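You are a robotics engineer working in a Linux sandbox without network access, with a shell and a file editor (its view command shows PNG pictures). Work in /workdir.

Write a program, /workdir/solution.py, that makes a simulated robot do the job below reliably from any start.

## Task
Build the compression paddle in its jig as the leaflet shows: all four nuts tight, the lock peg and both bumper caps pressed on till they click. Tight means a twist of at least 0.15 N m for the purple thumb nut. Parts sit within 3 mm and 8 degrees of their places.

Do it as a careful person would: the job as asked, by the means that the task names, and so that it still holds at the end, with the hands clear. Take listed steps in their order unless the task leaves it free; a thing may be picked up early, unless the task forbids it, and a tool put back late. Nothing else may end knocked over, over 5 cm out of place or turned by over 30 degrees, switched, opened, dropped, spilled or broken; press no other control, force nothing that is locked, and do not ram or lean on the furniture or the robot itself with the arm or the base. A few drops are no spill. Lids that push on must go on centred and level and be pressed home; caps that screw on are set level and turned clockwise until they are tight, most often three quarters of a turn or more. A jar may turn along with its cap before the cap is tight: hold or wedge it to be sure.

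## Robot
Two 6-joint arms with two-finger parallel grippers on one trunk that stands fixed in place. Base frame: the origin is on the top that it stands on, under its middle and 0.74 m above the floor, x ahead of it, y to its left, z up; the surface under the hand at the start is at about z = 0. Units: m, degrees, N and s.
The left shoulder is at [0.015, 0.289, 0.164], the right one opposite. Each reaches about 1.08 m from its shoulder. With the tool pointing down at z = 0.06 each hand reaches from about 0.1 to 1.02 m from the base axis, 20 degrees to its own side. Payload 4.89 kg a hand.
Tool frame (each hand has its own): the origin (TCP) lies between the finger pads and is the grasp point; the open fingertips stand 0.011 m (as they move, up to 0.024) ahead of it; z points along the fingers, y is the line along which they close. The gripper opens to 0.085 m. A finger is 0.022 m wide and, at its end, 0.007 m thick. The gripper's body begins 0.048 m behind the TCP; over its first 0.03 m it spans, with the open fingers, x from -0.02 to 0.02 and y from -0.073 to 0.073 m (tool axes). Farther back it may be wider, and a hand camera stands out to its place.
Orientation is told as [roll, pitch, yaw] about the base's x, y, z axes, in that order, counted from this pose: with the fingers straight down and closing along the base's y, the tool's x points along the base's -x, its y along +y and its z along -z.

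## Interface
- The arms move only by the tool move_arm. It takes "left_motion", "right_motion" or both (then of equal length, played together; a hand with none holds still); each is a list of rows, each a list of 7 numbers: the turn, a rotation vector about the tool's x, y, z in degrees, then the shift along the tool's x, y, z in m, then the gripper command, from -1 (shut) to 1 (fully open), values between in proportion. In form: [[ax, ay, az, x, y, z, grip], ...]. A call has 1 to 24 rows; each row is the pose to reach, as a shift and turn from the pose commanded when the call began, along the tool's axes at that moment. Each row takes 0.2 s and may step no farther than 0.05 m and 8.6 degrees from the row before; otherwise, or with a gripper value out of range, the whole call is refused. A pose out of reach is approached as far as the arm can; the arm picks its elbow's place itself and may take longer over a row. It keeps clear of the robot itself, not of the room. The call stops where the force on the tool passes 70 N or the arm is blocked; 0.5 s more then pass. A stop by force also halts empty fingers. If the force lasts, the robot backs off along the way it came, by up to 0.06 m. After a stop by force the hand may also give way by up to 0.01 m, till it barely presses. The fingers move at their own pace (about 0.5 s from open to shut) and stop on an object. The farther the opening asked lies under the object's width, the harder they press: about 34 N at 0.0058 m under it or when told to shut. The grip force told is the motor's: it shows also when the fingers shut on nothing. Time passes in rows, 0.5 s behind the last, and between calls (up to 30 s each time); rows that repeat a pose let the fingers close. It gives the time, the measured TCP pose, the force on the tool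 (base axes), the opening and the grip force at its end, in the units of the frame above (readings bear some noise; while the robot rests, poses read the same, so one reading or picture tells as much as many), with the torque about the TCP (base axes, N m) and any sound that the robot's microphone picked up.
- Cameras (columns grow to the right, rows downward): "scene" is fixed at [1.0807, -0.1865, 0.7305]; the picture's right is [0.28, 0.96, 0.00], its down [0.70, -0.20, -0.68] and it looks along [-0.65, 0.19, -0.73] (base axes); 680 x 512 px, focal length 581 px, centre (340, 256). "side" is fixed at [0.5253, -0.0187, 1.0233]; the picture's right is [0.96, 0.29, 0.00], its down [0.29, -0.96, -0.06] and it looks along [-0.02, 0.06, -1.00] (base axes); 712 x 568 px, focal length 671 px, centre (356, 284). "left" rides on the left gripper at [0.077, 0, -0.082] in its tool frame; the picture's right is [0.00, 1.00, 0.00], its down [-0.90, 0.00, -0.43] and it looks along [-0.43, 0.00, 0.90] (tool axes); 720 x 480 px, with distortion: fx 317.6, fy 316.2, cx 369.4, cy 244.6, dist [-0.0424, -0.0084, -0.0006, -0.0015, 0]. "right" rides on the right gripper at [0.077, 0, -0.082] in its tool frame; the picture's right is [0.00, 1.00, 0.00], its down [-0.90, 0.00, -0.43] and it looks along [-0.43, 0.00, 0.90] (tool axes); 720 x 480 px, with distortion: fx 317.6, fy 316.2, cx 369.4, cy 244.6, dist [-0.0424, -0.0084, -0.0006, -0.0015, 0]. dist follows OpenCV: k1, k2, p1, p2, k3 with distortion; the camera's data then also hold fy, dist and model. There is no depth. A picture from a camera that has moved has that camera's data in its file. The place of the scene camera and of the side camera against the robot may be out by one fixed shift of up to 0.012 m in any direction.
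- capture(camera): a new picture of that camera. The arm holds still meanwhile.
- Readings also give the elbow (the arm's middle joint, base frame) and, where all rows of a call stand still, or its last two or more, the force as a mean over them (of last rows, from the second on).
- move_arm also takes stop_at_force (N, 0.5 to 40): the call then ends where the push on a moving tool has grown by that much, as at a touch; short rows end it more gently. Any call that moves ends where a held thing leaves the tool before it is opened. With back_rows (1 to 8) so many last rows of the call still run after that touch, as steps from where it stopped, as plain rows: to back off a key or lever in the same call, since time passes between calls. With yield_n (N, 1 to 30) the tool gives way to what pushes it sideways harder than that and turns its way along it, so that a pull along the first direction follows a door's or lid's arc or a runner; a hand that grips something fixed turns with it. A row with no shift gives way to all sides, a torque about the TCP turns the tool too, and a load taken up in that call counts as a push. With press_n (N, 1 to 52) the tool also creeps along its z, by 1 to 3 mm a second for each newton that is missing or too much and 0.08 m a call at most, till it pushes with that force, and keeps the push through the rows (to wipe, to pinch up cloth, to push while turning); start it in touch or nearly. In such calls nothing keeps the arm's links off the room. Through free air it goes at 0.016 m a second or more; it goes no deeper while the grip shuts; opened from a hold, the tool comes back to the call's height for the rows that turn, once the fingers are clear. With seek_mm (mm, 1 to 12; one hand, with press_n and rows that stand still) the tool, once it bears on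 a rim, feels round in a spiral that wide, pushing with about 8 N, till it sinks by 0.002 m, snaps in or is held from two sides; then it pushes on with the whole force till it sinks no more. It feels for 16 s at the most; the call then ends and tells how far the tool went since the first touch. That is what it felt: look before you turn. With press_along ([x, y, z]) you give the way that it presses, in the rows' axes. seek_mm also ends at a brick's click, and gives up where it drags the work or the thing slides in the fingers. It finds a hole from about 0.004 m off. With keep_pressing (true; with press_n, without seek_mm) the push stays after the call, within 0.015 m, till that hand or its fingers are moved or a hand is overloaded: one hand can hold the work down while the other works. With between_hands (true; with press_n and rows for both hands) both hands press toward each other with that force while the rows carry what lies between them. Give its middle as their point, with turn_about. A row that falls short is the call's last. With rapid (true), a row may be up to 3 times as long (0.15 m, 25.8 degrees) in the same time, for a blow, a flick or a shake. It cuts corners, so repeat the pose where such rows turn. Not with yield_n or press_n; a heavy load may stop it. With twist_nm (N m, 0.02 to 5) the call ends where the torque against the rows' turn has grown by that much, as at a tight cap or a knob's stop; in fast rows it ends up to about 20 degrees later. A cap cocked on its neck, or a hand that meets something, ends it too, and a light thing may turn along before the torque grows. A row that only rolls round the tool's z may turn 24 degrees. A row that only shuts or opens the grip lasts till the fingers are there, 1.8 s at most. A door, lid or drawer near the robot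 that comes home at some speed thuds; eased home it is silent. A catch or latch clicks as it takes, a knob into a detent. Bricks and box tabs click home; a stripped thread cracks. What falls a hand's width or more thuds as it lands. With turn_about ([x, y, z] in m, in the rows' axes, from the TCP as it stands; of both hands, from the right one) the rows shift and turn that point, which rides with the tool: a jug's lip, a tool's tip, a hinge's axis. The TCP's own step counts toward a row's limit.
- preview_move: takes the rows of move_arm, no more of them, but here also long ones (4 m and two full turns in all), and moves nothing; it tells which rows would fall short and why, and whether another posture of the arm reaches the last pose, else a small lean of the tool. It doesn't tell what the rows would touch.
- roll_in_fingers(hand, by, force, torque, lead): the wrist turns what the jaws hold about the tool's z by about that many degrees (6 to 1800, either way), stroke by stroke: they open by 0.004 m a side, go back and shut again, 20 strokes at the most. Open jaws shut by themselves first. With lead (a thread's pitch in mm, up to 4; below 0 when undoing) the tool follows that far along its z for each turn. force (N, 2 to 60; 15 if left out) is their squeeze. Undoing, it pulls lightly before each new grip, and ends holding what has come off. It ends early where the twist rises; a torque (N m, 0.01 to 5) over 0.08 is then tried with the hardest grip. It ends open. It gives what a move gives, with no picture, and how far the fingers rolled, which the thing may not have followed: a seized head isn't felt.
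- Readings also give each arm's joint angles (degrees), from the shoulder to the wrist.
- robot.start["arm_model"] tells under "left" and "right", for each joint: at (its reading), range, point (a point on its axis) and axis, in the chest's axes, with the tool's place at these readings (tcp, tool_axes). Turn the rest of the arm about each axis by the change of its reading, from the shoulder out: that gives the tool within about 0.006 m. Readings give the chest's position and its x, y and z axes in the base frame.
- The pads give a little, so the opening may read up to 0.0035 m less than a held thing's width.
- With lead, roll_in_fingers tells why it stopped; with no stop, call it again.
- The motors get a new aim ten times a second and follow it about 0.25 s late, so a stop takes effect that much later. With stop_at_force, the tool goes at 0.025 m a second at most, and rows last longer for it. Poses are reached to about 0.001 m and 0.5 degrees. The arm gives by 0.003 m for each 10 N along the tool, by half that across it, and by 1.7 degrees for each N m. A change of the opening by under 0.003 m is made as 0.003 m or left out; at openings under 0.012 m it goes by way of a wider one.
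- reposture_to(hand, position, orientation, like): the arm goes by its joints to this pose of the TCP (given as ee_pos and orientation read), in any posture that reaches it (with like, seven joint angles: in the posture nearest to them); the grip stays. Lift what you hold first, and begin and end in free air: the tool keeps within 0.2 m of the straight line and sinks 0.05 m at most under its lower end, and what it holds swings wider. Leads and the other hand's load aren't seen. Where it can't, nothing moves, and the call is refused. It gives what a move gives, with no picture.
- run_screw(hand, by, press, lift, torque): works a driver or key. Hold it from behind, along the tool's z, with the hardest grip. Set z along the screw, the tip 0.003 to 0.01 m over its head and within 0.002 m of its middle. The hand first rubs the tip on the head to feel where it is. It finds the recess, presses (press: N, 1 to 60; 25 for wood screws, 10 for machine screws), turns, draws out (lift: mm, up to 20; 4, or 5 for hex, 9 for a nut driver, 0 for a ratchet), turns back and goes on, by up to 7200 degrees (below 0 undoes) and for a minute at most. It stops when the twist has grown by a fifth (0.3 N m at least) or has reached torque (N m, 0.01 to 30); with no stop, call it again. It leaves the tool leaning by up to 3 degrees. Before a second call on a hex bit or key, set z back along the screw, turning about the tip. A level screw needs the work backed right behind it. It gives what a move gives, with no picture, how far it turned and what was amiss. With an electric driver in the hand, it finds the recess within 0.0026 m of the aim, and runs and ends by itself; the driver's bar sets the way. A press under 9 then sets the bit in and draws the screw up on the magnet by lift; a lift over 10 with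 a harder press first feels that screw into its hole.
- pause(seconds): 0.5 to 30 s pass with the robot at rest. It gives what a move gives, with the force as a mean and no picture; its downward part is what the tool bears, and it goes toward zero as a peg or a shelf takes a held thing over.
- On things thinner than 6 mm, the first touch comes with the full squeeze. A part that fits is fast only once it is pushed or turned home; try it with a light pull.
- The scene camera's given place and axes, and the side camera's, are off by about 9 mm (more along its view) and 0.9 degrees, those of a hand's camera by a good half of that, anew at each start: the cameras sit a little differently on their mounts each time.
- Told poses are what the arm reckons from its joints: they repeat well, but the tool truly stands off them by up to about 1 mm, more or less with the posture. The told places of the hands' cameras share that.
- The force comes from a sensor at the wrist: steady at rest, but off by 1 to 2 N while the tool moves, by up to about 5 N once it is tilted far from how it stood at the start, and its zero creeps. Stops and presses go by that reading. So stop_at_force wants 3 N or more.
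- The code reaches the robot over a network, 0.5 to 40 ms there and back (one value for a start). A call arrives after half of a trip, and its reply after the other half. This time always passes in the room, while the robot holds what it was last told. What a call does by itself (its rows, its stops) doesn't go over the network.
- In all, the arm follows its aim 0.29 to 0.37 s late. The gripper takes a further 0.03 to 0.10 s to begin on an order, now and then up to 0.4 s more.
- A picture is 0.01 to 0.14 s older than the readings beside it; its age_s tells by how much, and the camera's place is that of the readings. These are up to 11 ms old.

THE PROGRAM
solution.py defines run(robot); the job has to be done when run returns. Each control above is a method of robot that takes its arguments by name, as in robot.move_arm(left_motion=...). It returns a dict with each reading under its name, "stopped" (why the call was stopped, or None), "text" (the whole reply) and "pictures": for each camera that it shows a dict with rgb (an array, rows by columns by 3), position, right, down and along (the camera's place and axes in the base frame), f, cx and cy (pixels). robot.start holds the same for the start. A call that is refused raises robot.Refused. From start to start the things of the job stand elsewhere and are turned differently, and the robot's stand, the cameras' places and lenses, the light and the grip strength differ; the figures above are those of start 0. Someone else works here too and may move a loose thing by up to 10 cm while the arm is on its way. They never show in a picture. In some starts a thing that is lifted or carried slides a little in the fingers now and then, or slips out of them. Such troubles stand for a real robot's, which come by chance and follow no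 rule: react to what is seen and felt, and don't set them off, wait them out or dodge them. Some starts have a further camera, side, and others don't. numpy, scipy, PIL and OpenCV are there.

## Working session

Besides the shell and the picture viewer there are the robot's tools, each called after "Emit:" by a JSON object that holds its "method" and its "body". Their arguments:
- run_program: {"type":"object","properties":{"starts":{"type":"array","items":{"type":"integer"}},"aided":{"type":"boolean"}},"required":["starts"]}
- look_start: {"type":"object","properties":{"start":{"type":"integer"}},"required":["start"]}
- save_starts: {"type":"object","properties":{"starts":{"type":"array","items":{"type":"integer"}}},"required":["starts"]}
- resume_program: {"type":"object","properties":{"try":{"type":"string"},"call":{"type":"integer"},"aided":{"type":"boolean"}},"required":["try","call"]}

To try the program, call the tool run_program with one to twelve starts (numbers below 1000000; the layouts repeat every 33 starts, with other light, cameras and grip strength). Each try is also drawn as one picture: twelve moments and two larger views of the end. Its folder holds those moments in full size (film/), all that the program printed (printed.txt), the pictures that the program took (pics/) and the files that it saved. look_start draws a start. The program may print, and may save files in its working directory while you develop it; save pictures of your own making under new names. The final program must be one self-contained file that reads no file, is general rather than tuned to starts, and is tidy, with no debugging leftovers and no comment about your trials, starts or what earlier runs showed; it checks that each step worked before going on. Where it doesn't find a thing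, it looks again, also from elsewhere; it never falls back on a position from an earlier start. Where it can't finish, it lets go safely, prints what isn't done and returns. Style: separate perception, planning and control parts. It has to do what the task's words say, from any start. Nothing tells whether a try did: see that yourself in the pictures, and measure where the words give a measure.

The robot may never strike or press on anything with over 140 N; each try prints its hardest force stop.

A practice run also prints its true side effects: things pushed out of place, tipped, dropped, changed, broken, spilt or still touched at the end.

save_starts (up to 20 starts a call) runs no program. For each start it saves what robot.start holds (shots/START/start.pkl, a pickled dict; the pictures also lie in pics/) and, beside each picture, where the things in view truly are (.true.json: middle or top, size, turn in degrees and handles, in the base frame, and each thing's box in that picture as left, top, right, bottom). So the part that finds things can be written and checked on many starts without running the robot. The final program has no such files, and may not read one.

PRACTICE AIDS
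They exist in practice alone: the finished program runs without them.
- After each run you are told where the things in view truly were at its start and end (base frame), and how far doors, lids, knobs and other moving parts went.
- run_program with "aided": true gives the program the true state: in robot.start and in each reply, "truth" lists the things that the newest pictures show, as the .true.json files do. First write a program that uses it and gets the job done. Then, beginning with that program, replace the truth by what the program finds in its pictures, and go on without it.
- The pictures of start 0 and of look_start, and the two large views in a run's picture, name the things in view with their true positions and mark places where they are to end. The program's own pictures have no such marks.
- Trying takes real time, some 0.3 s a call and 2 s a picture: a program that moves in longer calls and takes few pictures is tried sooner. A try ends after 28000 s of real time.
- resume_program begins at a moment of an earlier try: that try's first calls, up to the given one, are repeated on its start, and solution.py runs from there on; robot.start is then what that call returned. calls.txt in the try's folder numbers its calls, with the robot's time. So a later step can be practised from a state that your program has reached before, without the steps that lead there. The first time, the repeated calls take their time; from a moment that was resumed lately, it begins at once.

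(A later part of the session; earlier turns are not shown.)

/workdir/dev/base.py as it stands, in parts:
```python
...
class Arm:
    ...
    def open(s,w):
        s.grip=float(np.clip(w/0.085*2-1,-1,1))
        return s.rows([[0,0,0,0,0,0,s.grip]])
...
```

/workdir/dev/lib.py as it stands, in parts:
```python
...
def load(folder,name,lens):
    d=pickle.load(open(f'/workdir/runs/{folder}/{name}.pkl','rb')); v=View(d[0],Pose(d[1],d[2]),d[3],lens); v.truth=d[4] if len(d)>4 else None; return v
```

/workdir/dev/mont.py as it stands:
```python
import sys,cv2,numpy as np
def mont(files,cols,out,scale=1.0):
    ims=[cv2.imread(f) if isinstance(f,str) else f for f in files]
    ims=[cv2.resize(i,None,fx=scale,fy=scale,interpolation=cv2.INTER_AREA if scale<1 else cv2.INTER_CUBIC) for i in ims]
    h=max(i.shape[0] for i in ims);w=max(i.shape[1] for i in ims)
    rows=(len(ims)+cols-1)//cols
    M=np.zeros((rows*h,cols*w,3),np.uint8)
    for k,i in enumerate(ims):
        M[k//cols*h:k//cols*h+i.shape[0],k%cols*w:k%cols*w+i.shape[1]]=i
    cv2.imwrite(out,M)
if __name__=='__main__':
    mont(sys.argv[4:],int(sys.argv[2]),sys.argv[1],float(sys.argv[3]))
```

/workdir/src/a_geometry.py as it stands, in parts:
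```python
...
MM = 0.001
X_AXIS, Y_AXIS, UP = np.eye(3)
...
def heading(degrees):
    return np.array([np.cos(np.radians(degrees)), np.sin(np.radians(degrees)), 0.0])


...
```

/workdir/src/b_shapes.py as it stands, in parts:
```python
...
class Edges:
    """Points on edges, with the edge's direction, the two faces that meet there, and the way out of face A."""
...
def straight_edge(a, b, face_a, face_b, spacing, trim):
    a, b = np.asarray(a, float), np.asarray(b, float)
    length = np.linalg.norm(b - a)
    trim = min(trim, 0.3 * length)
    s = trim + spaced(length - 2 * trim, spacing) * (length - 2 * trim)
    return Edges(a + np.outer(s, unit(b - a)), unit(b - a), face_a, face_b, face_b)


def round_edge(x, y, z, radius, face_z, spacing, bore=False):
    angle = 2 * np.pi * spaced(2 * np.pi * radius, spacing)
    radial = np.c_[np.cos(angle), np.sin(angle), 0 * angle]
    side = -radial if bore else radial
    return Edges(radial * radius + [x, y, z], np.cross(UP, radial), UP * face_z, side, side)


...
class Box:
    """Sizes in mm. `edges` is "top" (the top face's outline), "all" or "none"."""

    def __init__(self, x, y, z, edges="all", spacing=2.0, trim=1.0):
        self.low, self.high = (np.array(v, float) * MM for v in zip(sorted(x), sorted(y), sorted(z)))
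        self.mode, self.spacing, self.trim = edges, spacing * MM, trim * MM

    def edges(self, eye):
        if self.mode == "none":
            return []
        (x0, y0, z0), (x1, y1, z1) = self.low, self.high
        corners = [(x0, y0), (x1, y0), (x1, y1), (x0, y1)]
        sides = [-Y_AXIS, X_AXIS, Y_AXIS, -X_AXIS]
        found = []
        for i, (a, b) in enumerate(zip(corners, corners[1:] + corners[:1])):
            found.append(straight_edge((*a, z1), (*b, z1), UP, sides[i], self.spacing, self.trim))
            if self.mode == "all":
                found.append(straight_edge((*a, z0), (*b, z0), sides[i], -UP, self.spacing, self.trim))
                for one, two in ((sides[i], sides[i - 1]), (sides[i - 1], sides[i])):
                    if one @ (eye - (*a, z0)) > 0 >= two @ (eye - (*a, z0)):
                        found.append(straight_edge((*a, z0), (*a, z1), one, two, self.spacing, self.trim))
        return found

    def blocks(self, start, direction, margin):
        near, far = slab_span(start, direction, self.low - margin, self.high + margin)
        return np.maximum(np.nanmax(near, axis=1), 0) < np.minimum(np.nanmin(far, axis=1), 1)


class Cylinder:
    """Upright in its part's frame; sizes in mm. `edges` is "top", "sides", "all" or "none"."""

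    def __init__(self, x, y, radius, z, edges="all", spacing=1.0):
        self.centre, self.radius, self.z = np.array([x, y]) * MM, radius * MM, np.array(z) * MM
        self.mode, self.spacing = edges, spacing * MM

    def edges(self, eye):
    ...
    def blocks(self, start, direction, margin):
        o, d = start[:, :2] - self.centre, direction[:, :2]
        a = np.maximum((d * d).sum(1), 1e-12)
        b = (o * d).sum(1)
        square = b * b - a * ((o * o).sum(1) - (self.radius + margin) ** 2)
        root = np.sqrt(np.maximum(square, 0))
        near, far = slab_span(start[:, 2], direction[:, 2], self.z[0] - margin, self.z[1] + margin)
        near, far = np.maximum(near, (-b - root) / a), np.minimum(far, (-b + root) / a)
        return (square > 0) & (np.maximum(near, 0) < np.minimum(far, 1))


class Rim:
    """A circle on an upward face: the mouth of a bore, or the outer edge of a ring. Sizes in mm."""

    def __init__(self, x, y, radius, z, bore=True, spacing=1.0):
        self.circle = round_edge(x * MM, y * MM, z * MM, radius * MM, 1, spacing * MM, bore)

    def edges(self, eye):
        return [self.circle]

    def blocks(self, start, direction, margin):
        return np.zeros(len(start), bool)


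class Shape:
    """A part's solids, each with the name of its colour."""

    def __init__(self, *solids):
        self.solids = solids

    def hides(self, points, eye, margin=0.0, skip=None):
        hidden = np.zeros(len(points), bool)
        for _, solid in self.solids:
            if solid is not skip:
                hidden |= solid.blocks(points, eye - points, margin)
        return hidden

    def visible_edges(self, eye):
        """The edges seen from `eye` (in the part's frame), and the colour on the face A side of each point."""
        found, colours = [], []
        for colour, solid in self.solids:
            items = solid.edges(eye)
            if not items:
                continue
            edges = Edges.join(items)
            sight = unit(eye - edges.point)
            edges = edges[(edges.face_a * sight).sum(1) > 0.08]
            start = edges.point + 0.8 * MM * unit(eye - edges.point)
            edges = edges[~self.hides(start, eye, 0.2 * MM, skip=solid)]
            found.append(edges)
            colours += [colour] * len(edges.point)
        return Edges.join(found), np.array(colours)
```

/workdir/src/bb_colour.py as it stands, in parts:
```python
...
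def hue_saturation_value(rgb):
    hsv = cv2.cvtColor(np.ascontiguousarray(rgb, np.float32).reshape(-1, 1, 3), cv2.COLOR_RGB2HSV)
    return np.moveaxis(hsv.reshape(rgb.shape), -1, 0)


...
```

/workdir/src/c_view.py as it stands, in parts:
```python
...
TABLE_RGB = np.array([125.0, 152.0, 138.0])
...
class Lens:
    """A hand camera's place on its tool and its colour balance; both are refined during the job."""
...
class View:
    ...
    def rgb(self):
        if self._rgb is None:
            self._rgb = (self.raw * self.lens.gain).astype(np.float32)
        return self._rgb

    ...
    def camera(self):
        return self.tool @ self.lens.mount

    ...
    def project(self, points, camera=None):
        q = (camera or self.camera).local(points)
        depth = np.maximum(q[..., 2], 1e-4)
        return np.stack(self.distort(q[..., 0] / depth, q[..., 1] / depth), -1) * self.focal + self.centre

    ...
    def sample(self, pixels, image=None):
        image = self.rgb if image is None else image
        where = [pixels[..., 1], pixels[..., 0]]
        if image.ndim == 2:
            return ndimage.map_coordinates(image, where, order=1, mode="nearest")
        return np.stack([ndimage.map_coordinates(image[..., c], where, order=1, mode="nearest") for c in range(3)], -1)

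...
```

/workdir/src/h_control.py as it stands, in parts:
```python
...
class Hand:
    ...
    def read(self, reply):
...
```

View /workdir/dev/m.png

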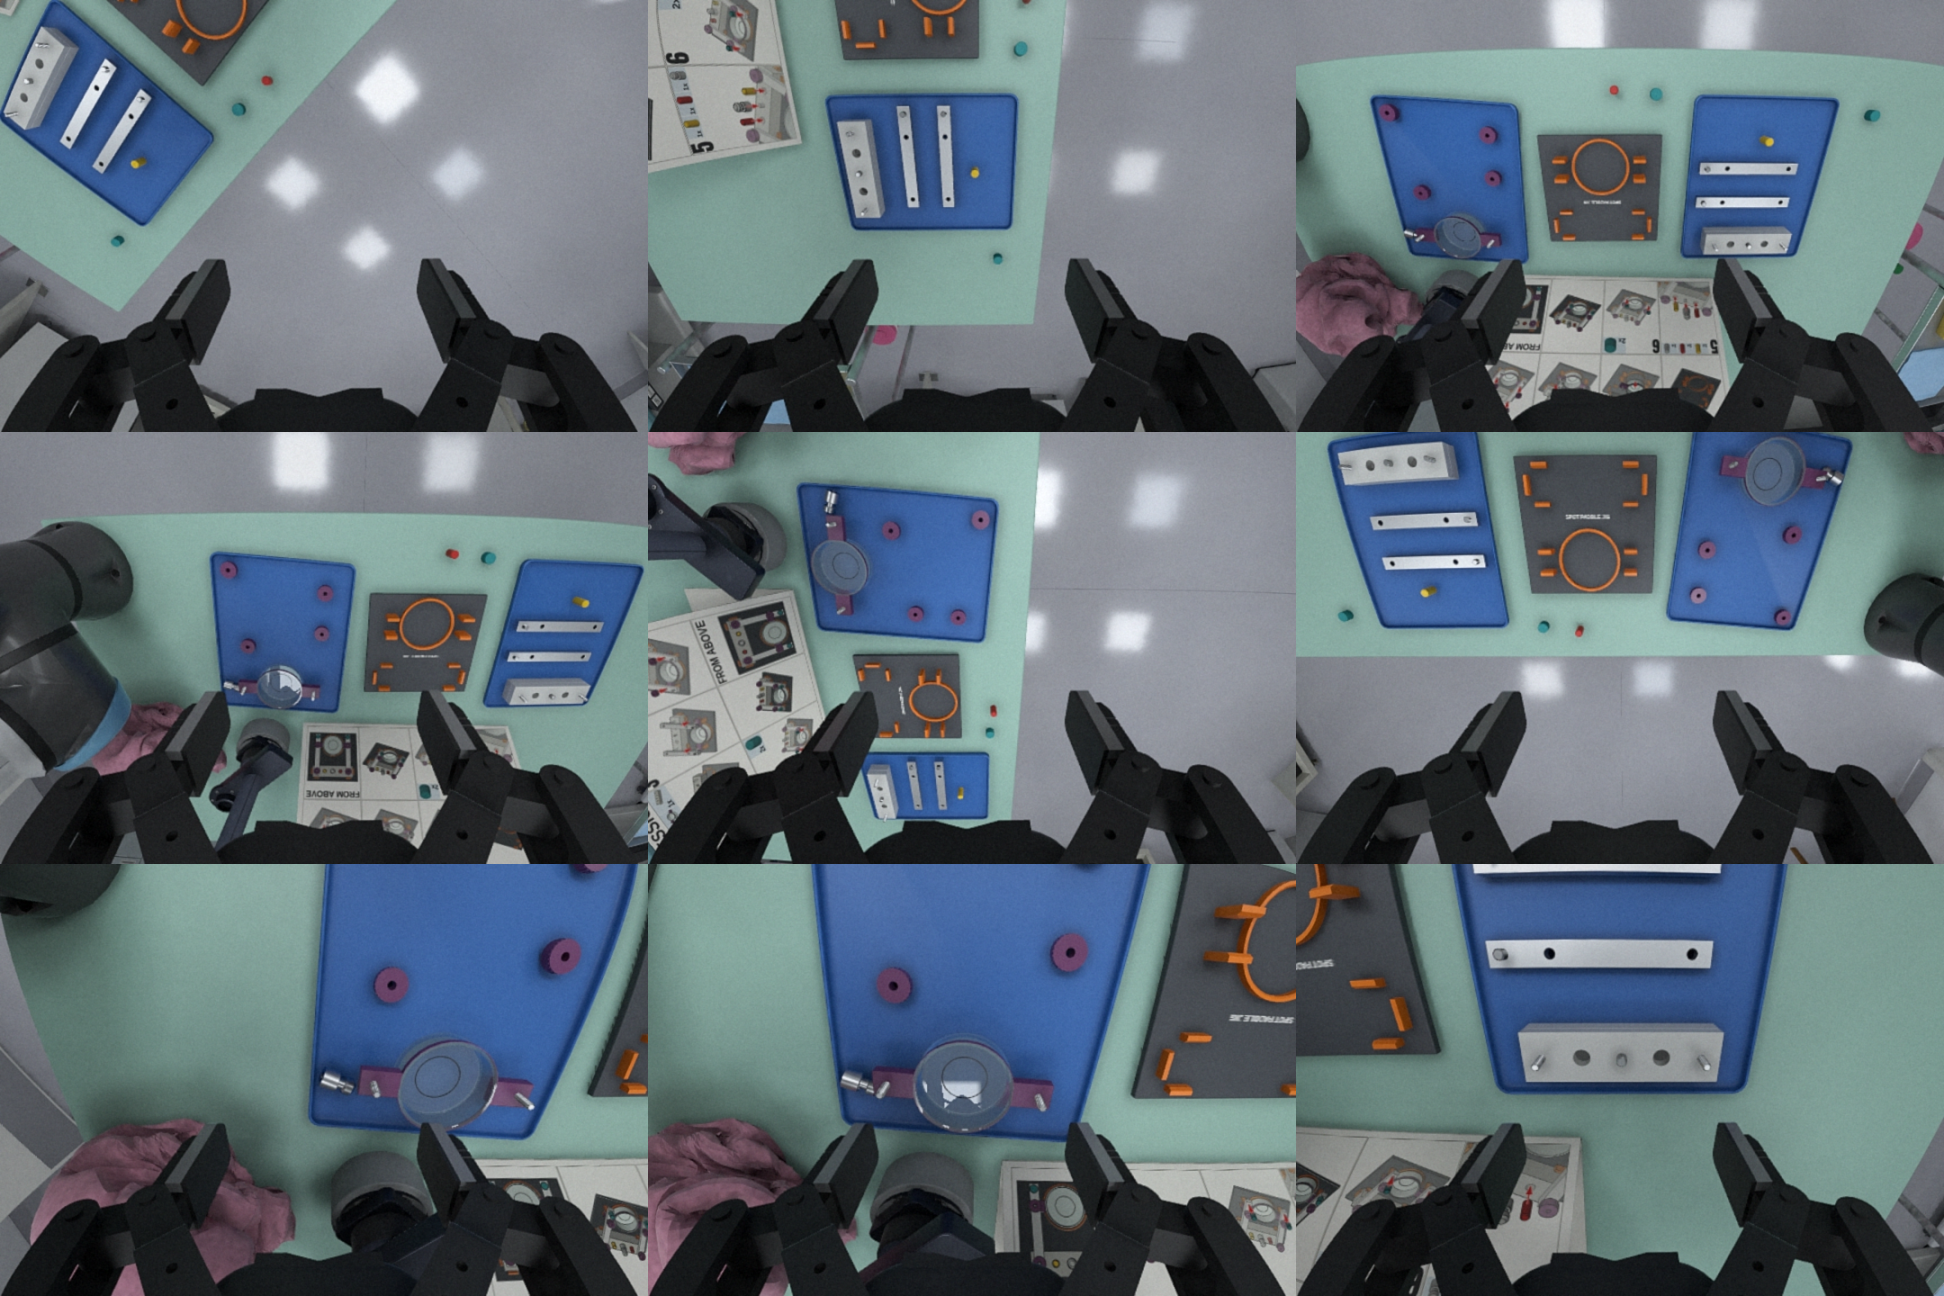

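```bash
cd /workdir/dev && cat >> lib.py <<'E'
def quick_balance(views):
    px=np.concatenate([v.raw[::6,::6].reshape(-1,3) for v in views]).astype(float)
    g=(px[:,1]>1.1*px[:,0])&(px[:,1]>1.02*px[:,2])&(px[:,0]>0.65*px[:,1])&(px[:,1]>50)
    views[0].lens.gain=TABLE_RGB/np.median(px[g],0)
def things(views):
    T={}
    for v in views:
        for t in v.truth or []: T.setdefault((t['name'],round(t['centre'][0]*100/2),round(t['centre'][1]*100/2)),t)
    return list(T.values())
E
python3 - <<'E'
from lib import *
ims=[]
for s in (1,5,13,18):
    L=Lens(); V=[load(f'011_start{s}',f'survey{k}',L) for k in range(6)]; quick_balance(V); print(L.gain)
    p=[t for t in things(V) if 'peg' in t['name']][0]['centre']
    for n in ('survey3','survey4','survey5','near0','near1'):
        v=load(f'011_start{s}',n,L); c=v.project(np.array(p)).astype(int); r=int(0.032*317/np.linalg.norm(v.camera.p-p))
        im=cv2.getRectSubPix(np.clip(v.rgb[...,::-1]*1.2,0,255).astype(np.uint8),(2*r,2*r),(float(c[0]),float(c[1]))); ims.append(cv2.resize(im,(300,300),interpolation=cv2.INTER_CUBIC))
mont(ims,5,'m.png')
E
```

```text
[0.92 0.9  0.88]
[0.93 0.9  0.9 ]
[0.96 0.93 0.89]
[0.89 0.87 0.87]
```

View /workdir/dev/m.png

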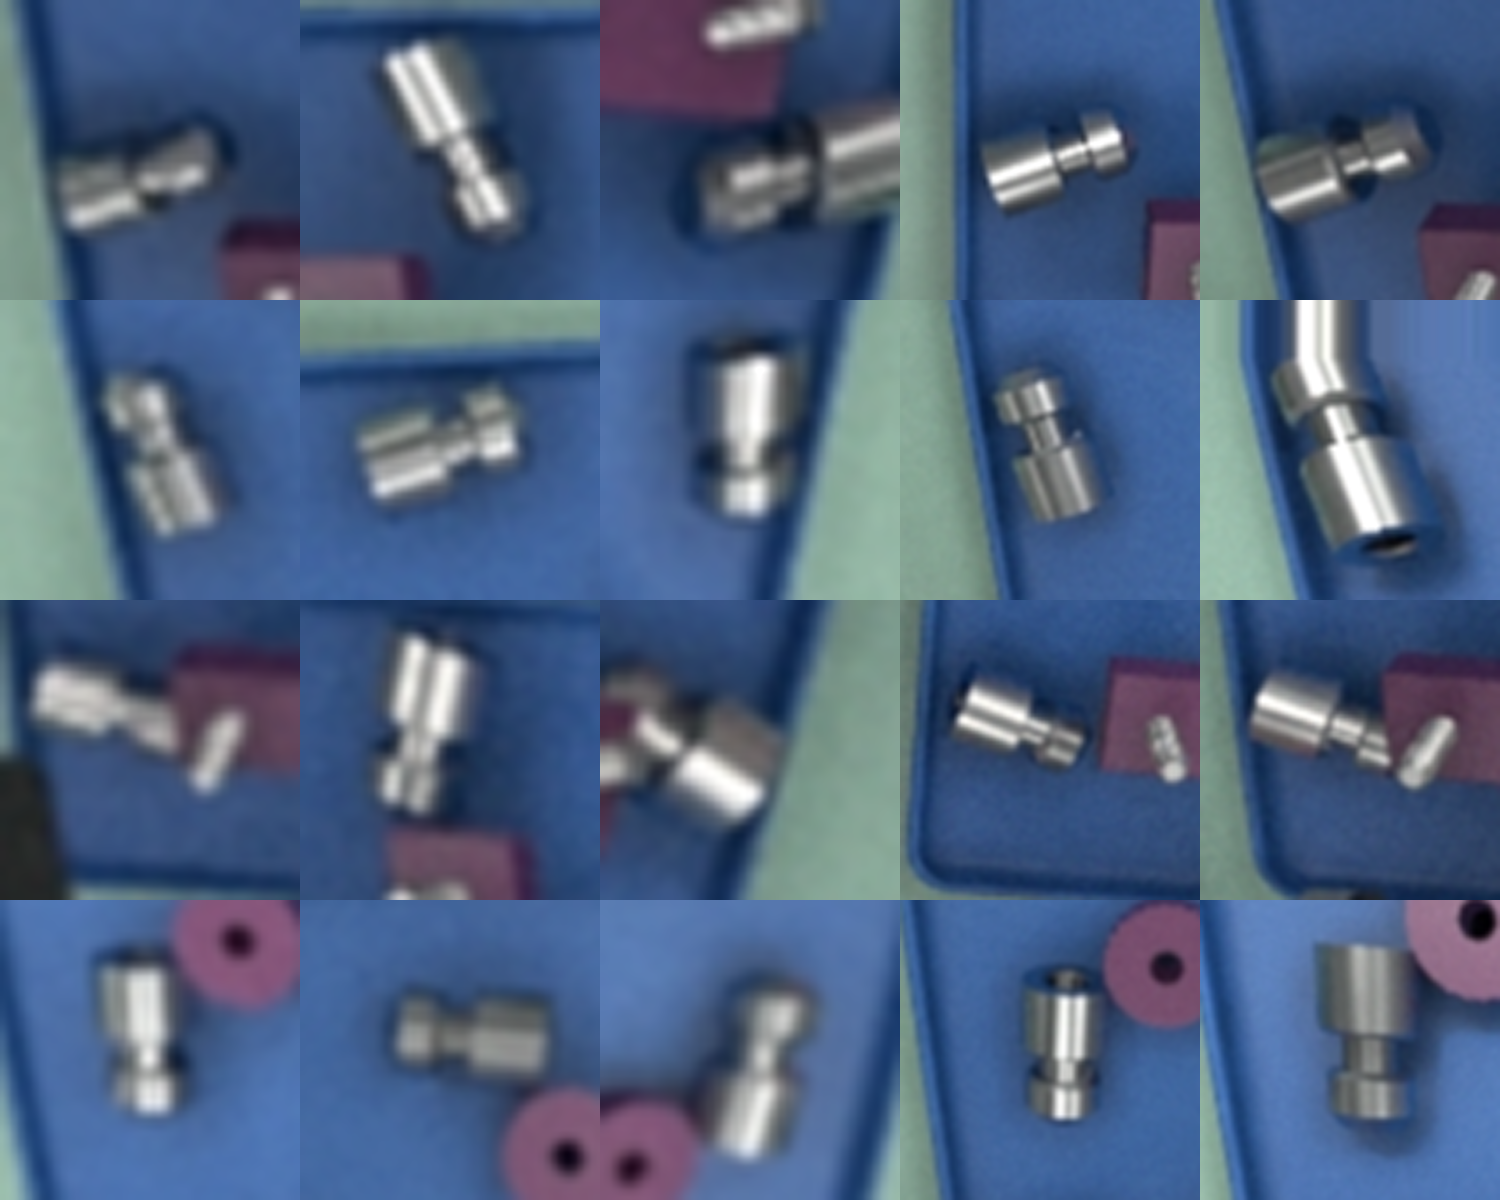

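```bash
cd /workdir && cat > src/0_head.py <<'E'
"""Builds the compression paddle in its jig, in the order of the leaflet.

Perception finds things in the hand cameras' pictures and keeps a model of the bench. Planning chooses grasps and
routes that keep the whole arm clear of that model. Control moves one hand. The job ties them together and checks
each step before it goes on.
"""
from functools import cached_property
from itertools import product

import cv2
import numpy as np
from scipy import ndimage
from scipy.spatial.transform import Rotation

E
python3 - <<'E'
s=open('/workdir/src/b_shapes.py').read()
s=s.replace('''    """Sizes in mm. `edges` is "top" (the top face's outline), "all" or "none"."""
''','''    """Sizes in mm. `edges` is "top" (round the top face), "skyline" (those of them on the outline), "all" or "none"."""
''')
s=s.replace('''            found.append(straight_edge((*a, z1), (*b, z1), UP, sides[i], self.spacing, self.trim))
            if self.mode == "all":''','''            if self.mode != "skyline" or sides[i] @ (eye - (*a, z1)) < 0:
                found.append(straight_edge((*a, z1), (*b, z1), UP, sides[i], self.spacing, self.trim))
            if self.mode == "all":''')
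s=s.replace('''        return np.maximum(np.nanmax(near, axis=1), 0) < np.minimum(np.nanmin(far, axis=1), 1)
''','''        return np.maximum(np.nanmax(near, axis=1), 0) < np.minimum(np.nanmin(far, axis=1), 1)

    def corners(self):
        return np.array(list(product(*zip(self.low, self.high))))

    def skin(self, spacing):
        counts = np.ceil((self.high - self.low) / spacing).astype(int) + 1
        points = np.array(list(product(*map(np.linspace, self.low, self.high, counts))))
        return points[np.any((points == self.low) | (points == self.high), axis=1)]
''')
s=s.replace('''        return (square > 0) & (np.maximum(near, 0) < np.minimum(far, 1))
''','''        return (square > 0) & (np.maximum(near, 0) < np.minimum(far, 1))

    def corners(self):
        return np.concatenate([round_edge(*self.centre, z, self.radius, 1, self.radius / 4).point for z in self.z])

    def skin(self, spacing):
        heights = np.linspace(*self.z, int(np.ceil((self.z[1] - self.z[0]) / spacing)) + 1)
        rings = [(z, self.radius) for z in heights] + list(product(self.z, np.arange(0, self.radius, spacing)))
        return np.concatenate([round_edge(*self.centre, z, radius, 1, spacing).point for z, radius in rings])
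''')
s=s.replace('''class Shape:
    """A part's solids, each with the name of its colour."""

    def __init__(self, *solids):
        self.solids = solids

    def hides(self, points, eye, margin=0.0, skip=None):
        hidden = np.zeros(len(points), bool)
        for _, solid in self.solids:
''','''class Shape:
    """A thing's solids and rims, each with the name of its colour."""

    def __init__(self, *pieces, spacing=4.0):
        self.pieces, self.spacing = pieces, spacing * MM
        self.solids = [piece for _, piece in pieces if not isinstance(piece, Rim)]

    @cached_property
    def skin(self):
        return np.concatenate([solid.skin(self.spacing) for solid in self.solids])

    @cached_property
    def corners(self):
        return np.concatenate([solid.corners() for solid in self.solids])

    def hides(self, points, eye, margin=0.0, skip=None):
        hidden = np.zeros(len(points), bool)
        for solid in self.solids:
''')
s=s.replace('''        return [self.circle]

    def blocks(self, start, direction, margin):
        return np.zeros(len(start), bool)
''','''        return [self.circle]
''')
s=s.replace('''        found, colours = [], []
        for colour, solid in self.solids:''','''        found, colours = [Edges(np.zeros((0, 3)), UP, UP, UP, UP)], []
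        for colour, solid in self.pieces:''')
open('/workdir/src/b_shapes.py','w').write(s)
E
git init -q . 2>/dev/null; cd dev && python3 - <<'E'
from lib import *
def stat(v,pts,name):
    px=v.sample(v.project(np.array(pts,float))); h,s,val=hue_saturation_value(px); print('  %-8s'%name,px.mean(0).round(),'h',np.median(h).round(),'s',np.median(s).round(2),'v',np.median(val).round(),end='')
for s in (1,5,13,18):
    L=Lens(); V=[load(f'011_start{s}',f'survey{k}',L) for k in range(6)]; quick_balance(V); T=things(V)
    t=[t for t in T if 'leaflet' in t['name']][0]; n=heading(t['yaw']-90); a=heading(t['yaw']); c=np.r_[t['centre'][:2],0]
    j=[t for t in T if 'jig' in t['name']][0]
    for v in (V[2],V[4]):
        stat(v,[c+a*u+n*(0.0965-0.135*w)+UP*0.265*w for u in np.linspace(0,.2,43) for w in (.1,.2,.3)],'paper'); stat(v,[(.55,.25,0)],'floor'); stat(v,[(j['centre'][0]+d,j['centre'][1],.009) for d in(-.02,0,.02)],'plate'); print()
E
```

```text
  paper    [89. 88. 82.] h 53.0 s 0.08 v 76.0  floor    [139. 138. 140.] h 273.0 s 0.02 v 140.0  plate    [105.  86.  75.] h 197.0 s 0.03 v 78.0
  paper    [99. 97. 91.] h 49.0 s 0.08 v 95.0  floor    [133. 133. 134.] h 286.0 s 0.01 v 134.0  plate    [75. 66. 62.] h 23.0 s 0.26 v 74.0
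  paper    [90. 89. 83.] h 53.0 s 0.09 v 94.0  floor    [129. 128. 128.] h 355.0 s 0.0 v 129.0  plate    [123.  99.  83.] h 34.0 s 0.03 v 111.0
  paper    [102. 100.  94.] h 51.0 s 0.08 v 106.0  floor    [131. 131. 131.] h 33.0 s 0.0 v 131.0  plate    [125. 100.  84.] h 51.0 s 0.04 v 133.0
  paper    [102. 100.  94.] h 50.0 s 0.08 v 108.0  floor    [136. 134. 135.] h 354.0 s 0.01 v 136.0  plate    [96. 73. 60.] h 171.0 s 0.04 v 69.0
  paper    [112. 110. 103.] h 48.0 s 0.08 v 108.0  floor    [145. 141. 144.] h 322.0 s 0.02 v 145.0  plate    [76. 69. 66.] h 22.0 s 0.01 v 74.0
  paper    [87. 88. 81.] h 65.0 s 0.08 v 84.0  floor    [125. 126. 128.] h 228.0 s 0.02 v 128.0  plate    [92. 75. 65.] h 202.0 s 0.02 v 75.0
  paper    [104. 104.  97.] h 61.0 s 0.08 v 106.0  floor    [119. 120. 123.] h 220.0 s 0.03 v 123.0  plate    [119. 100.  86.] h 72.0 s 0.03 v 131.0
```

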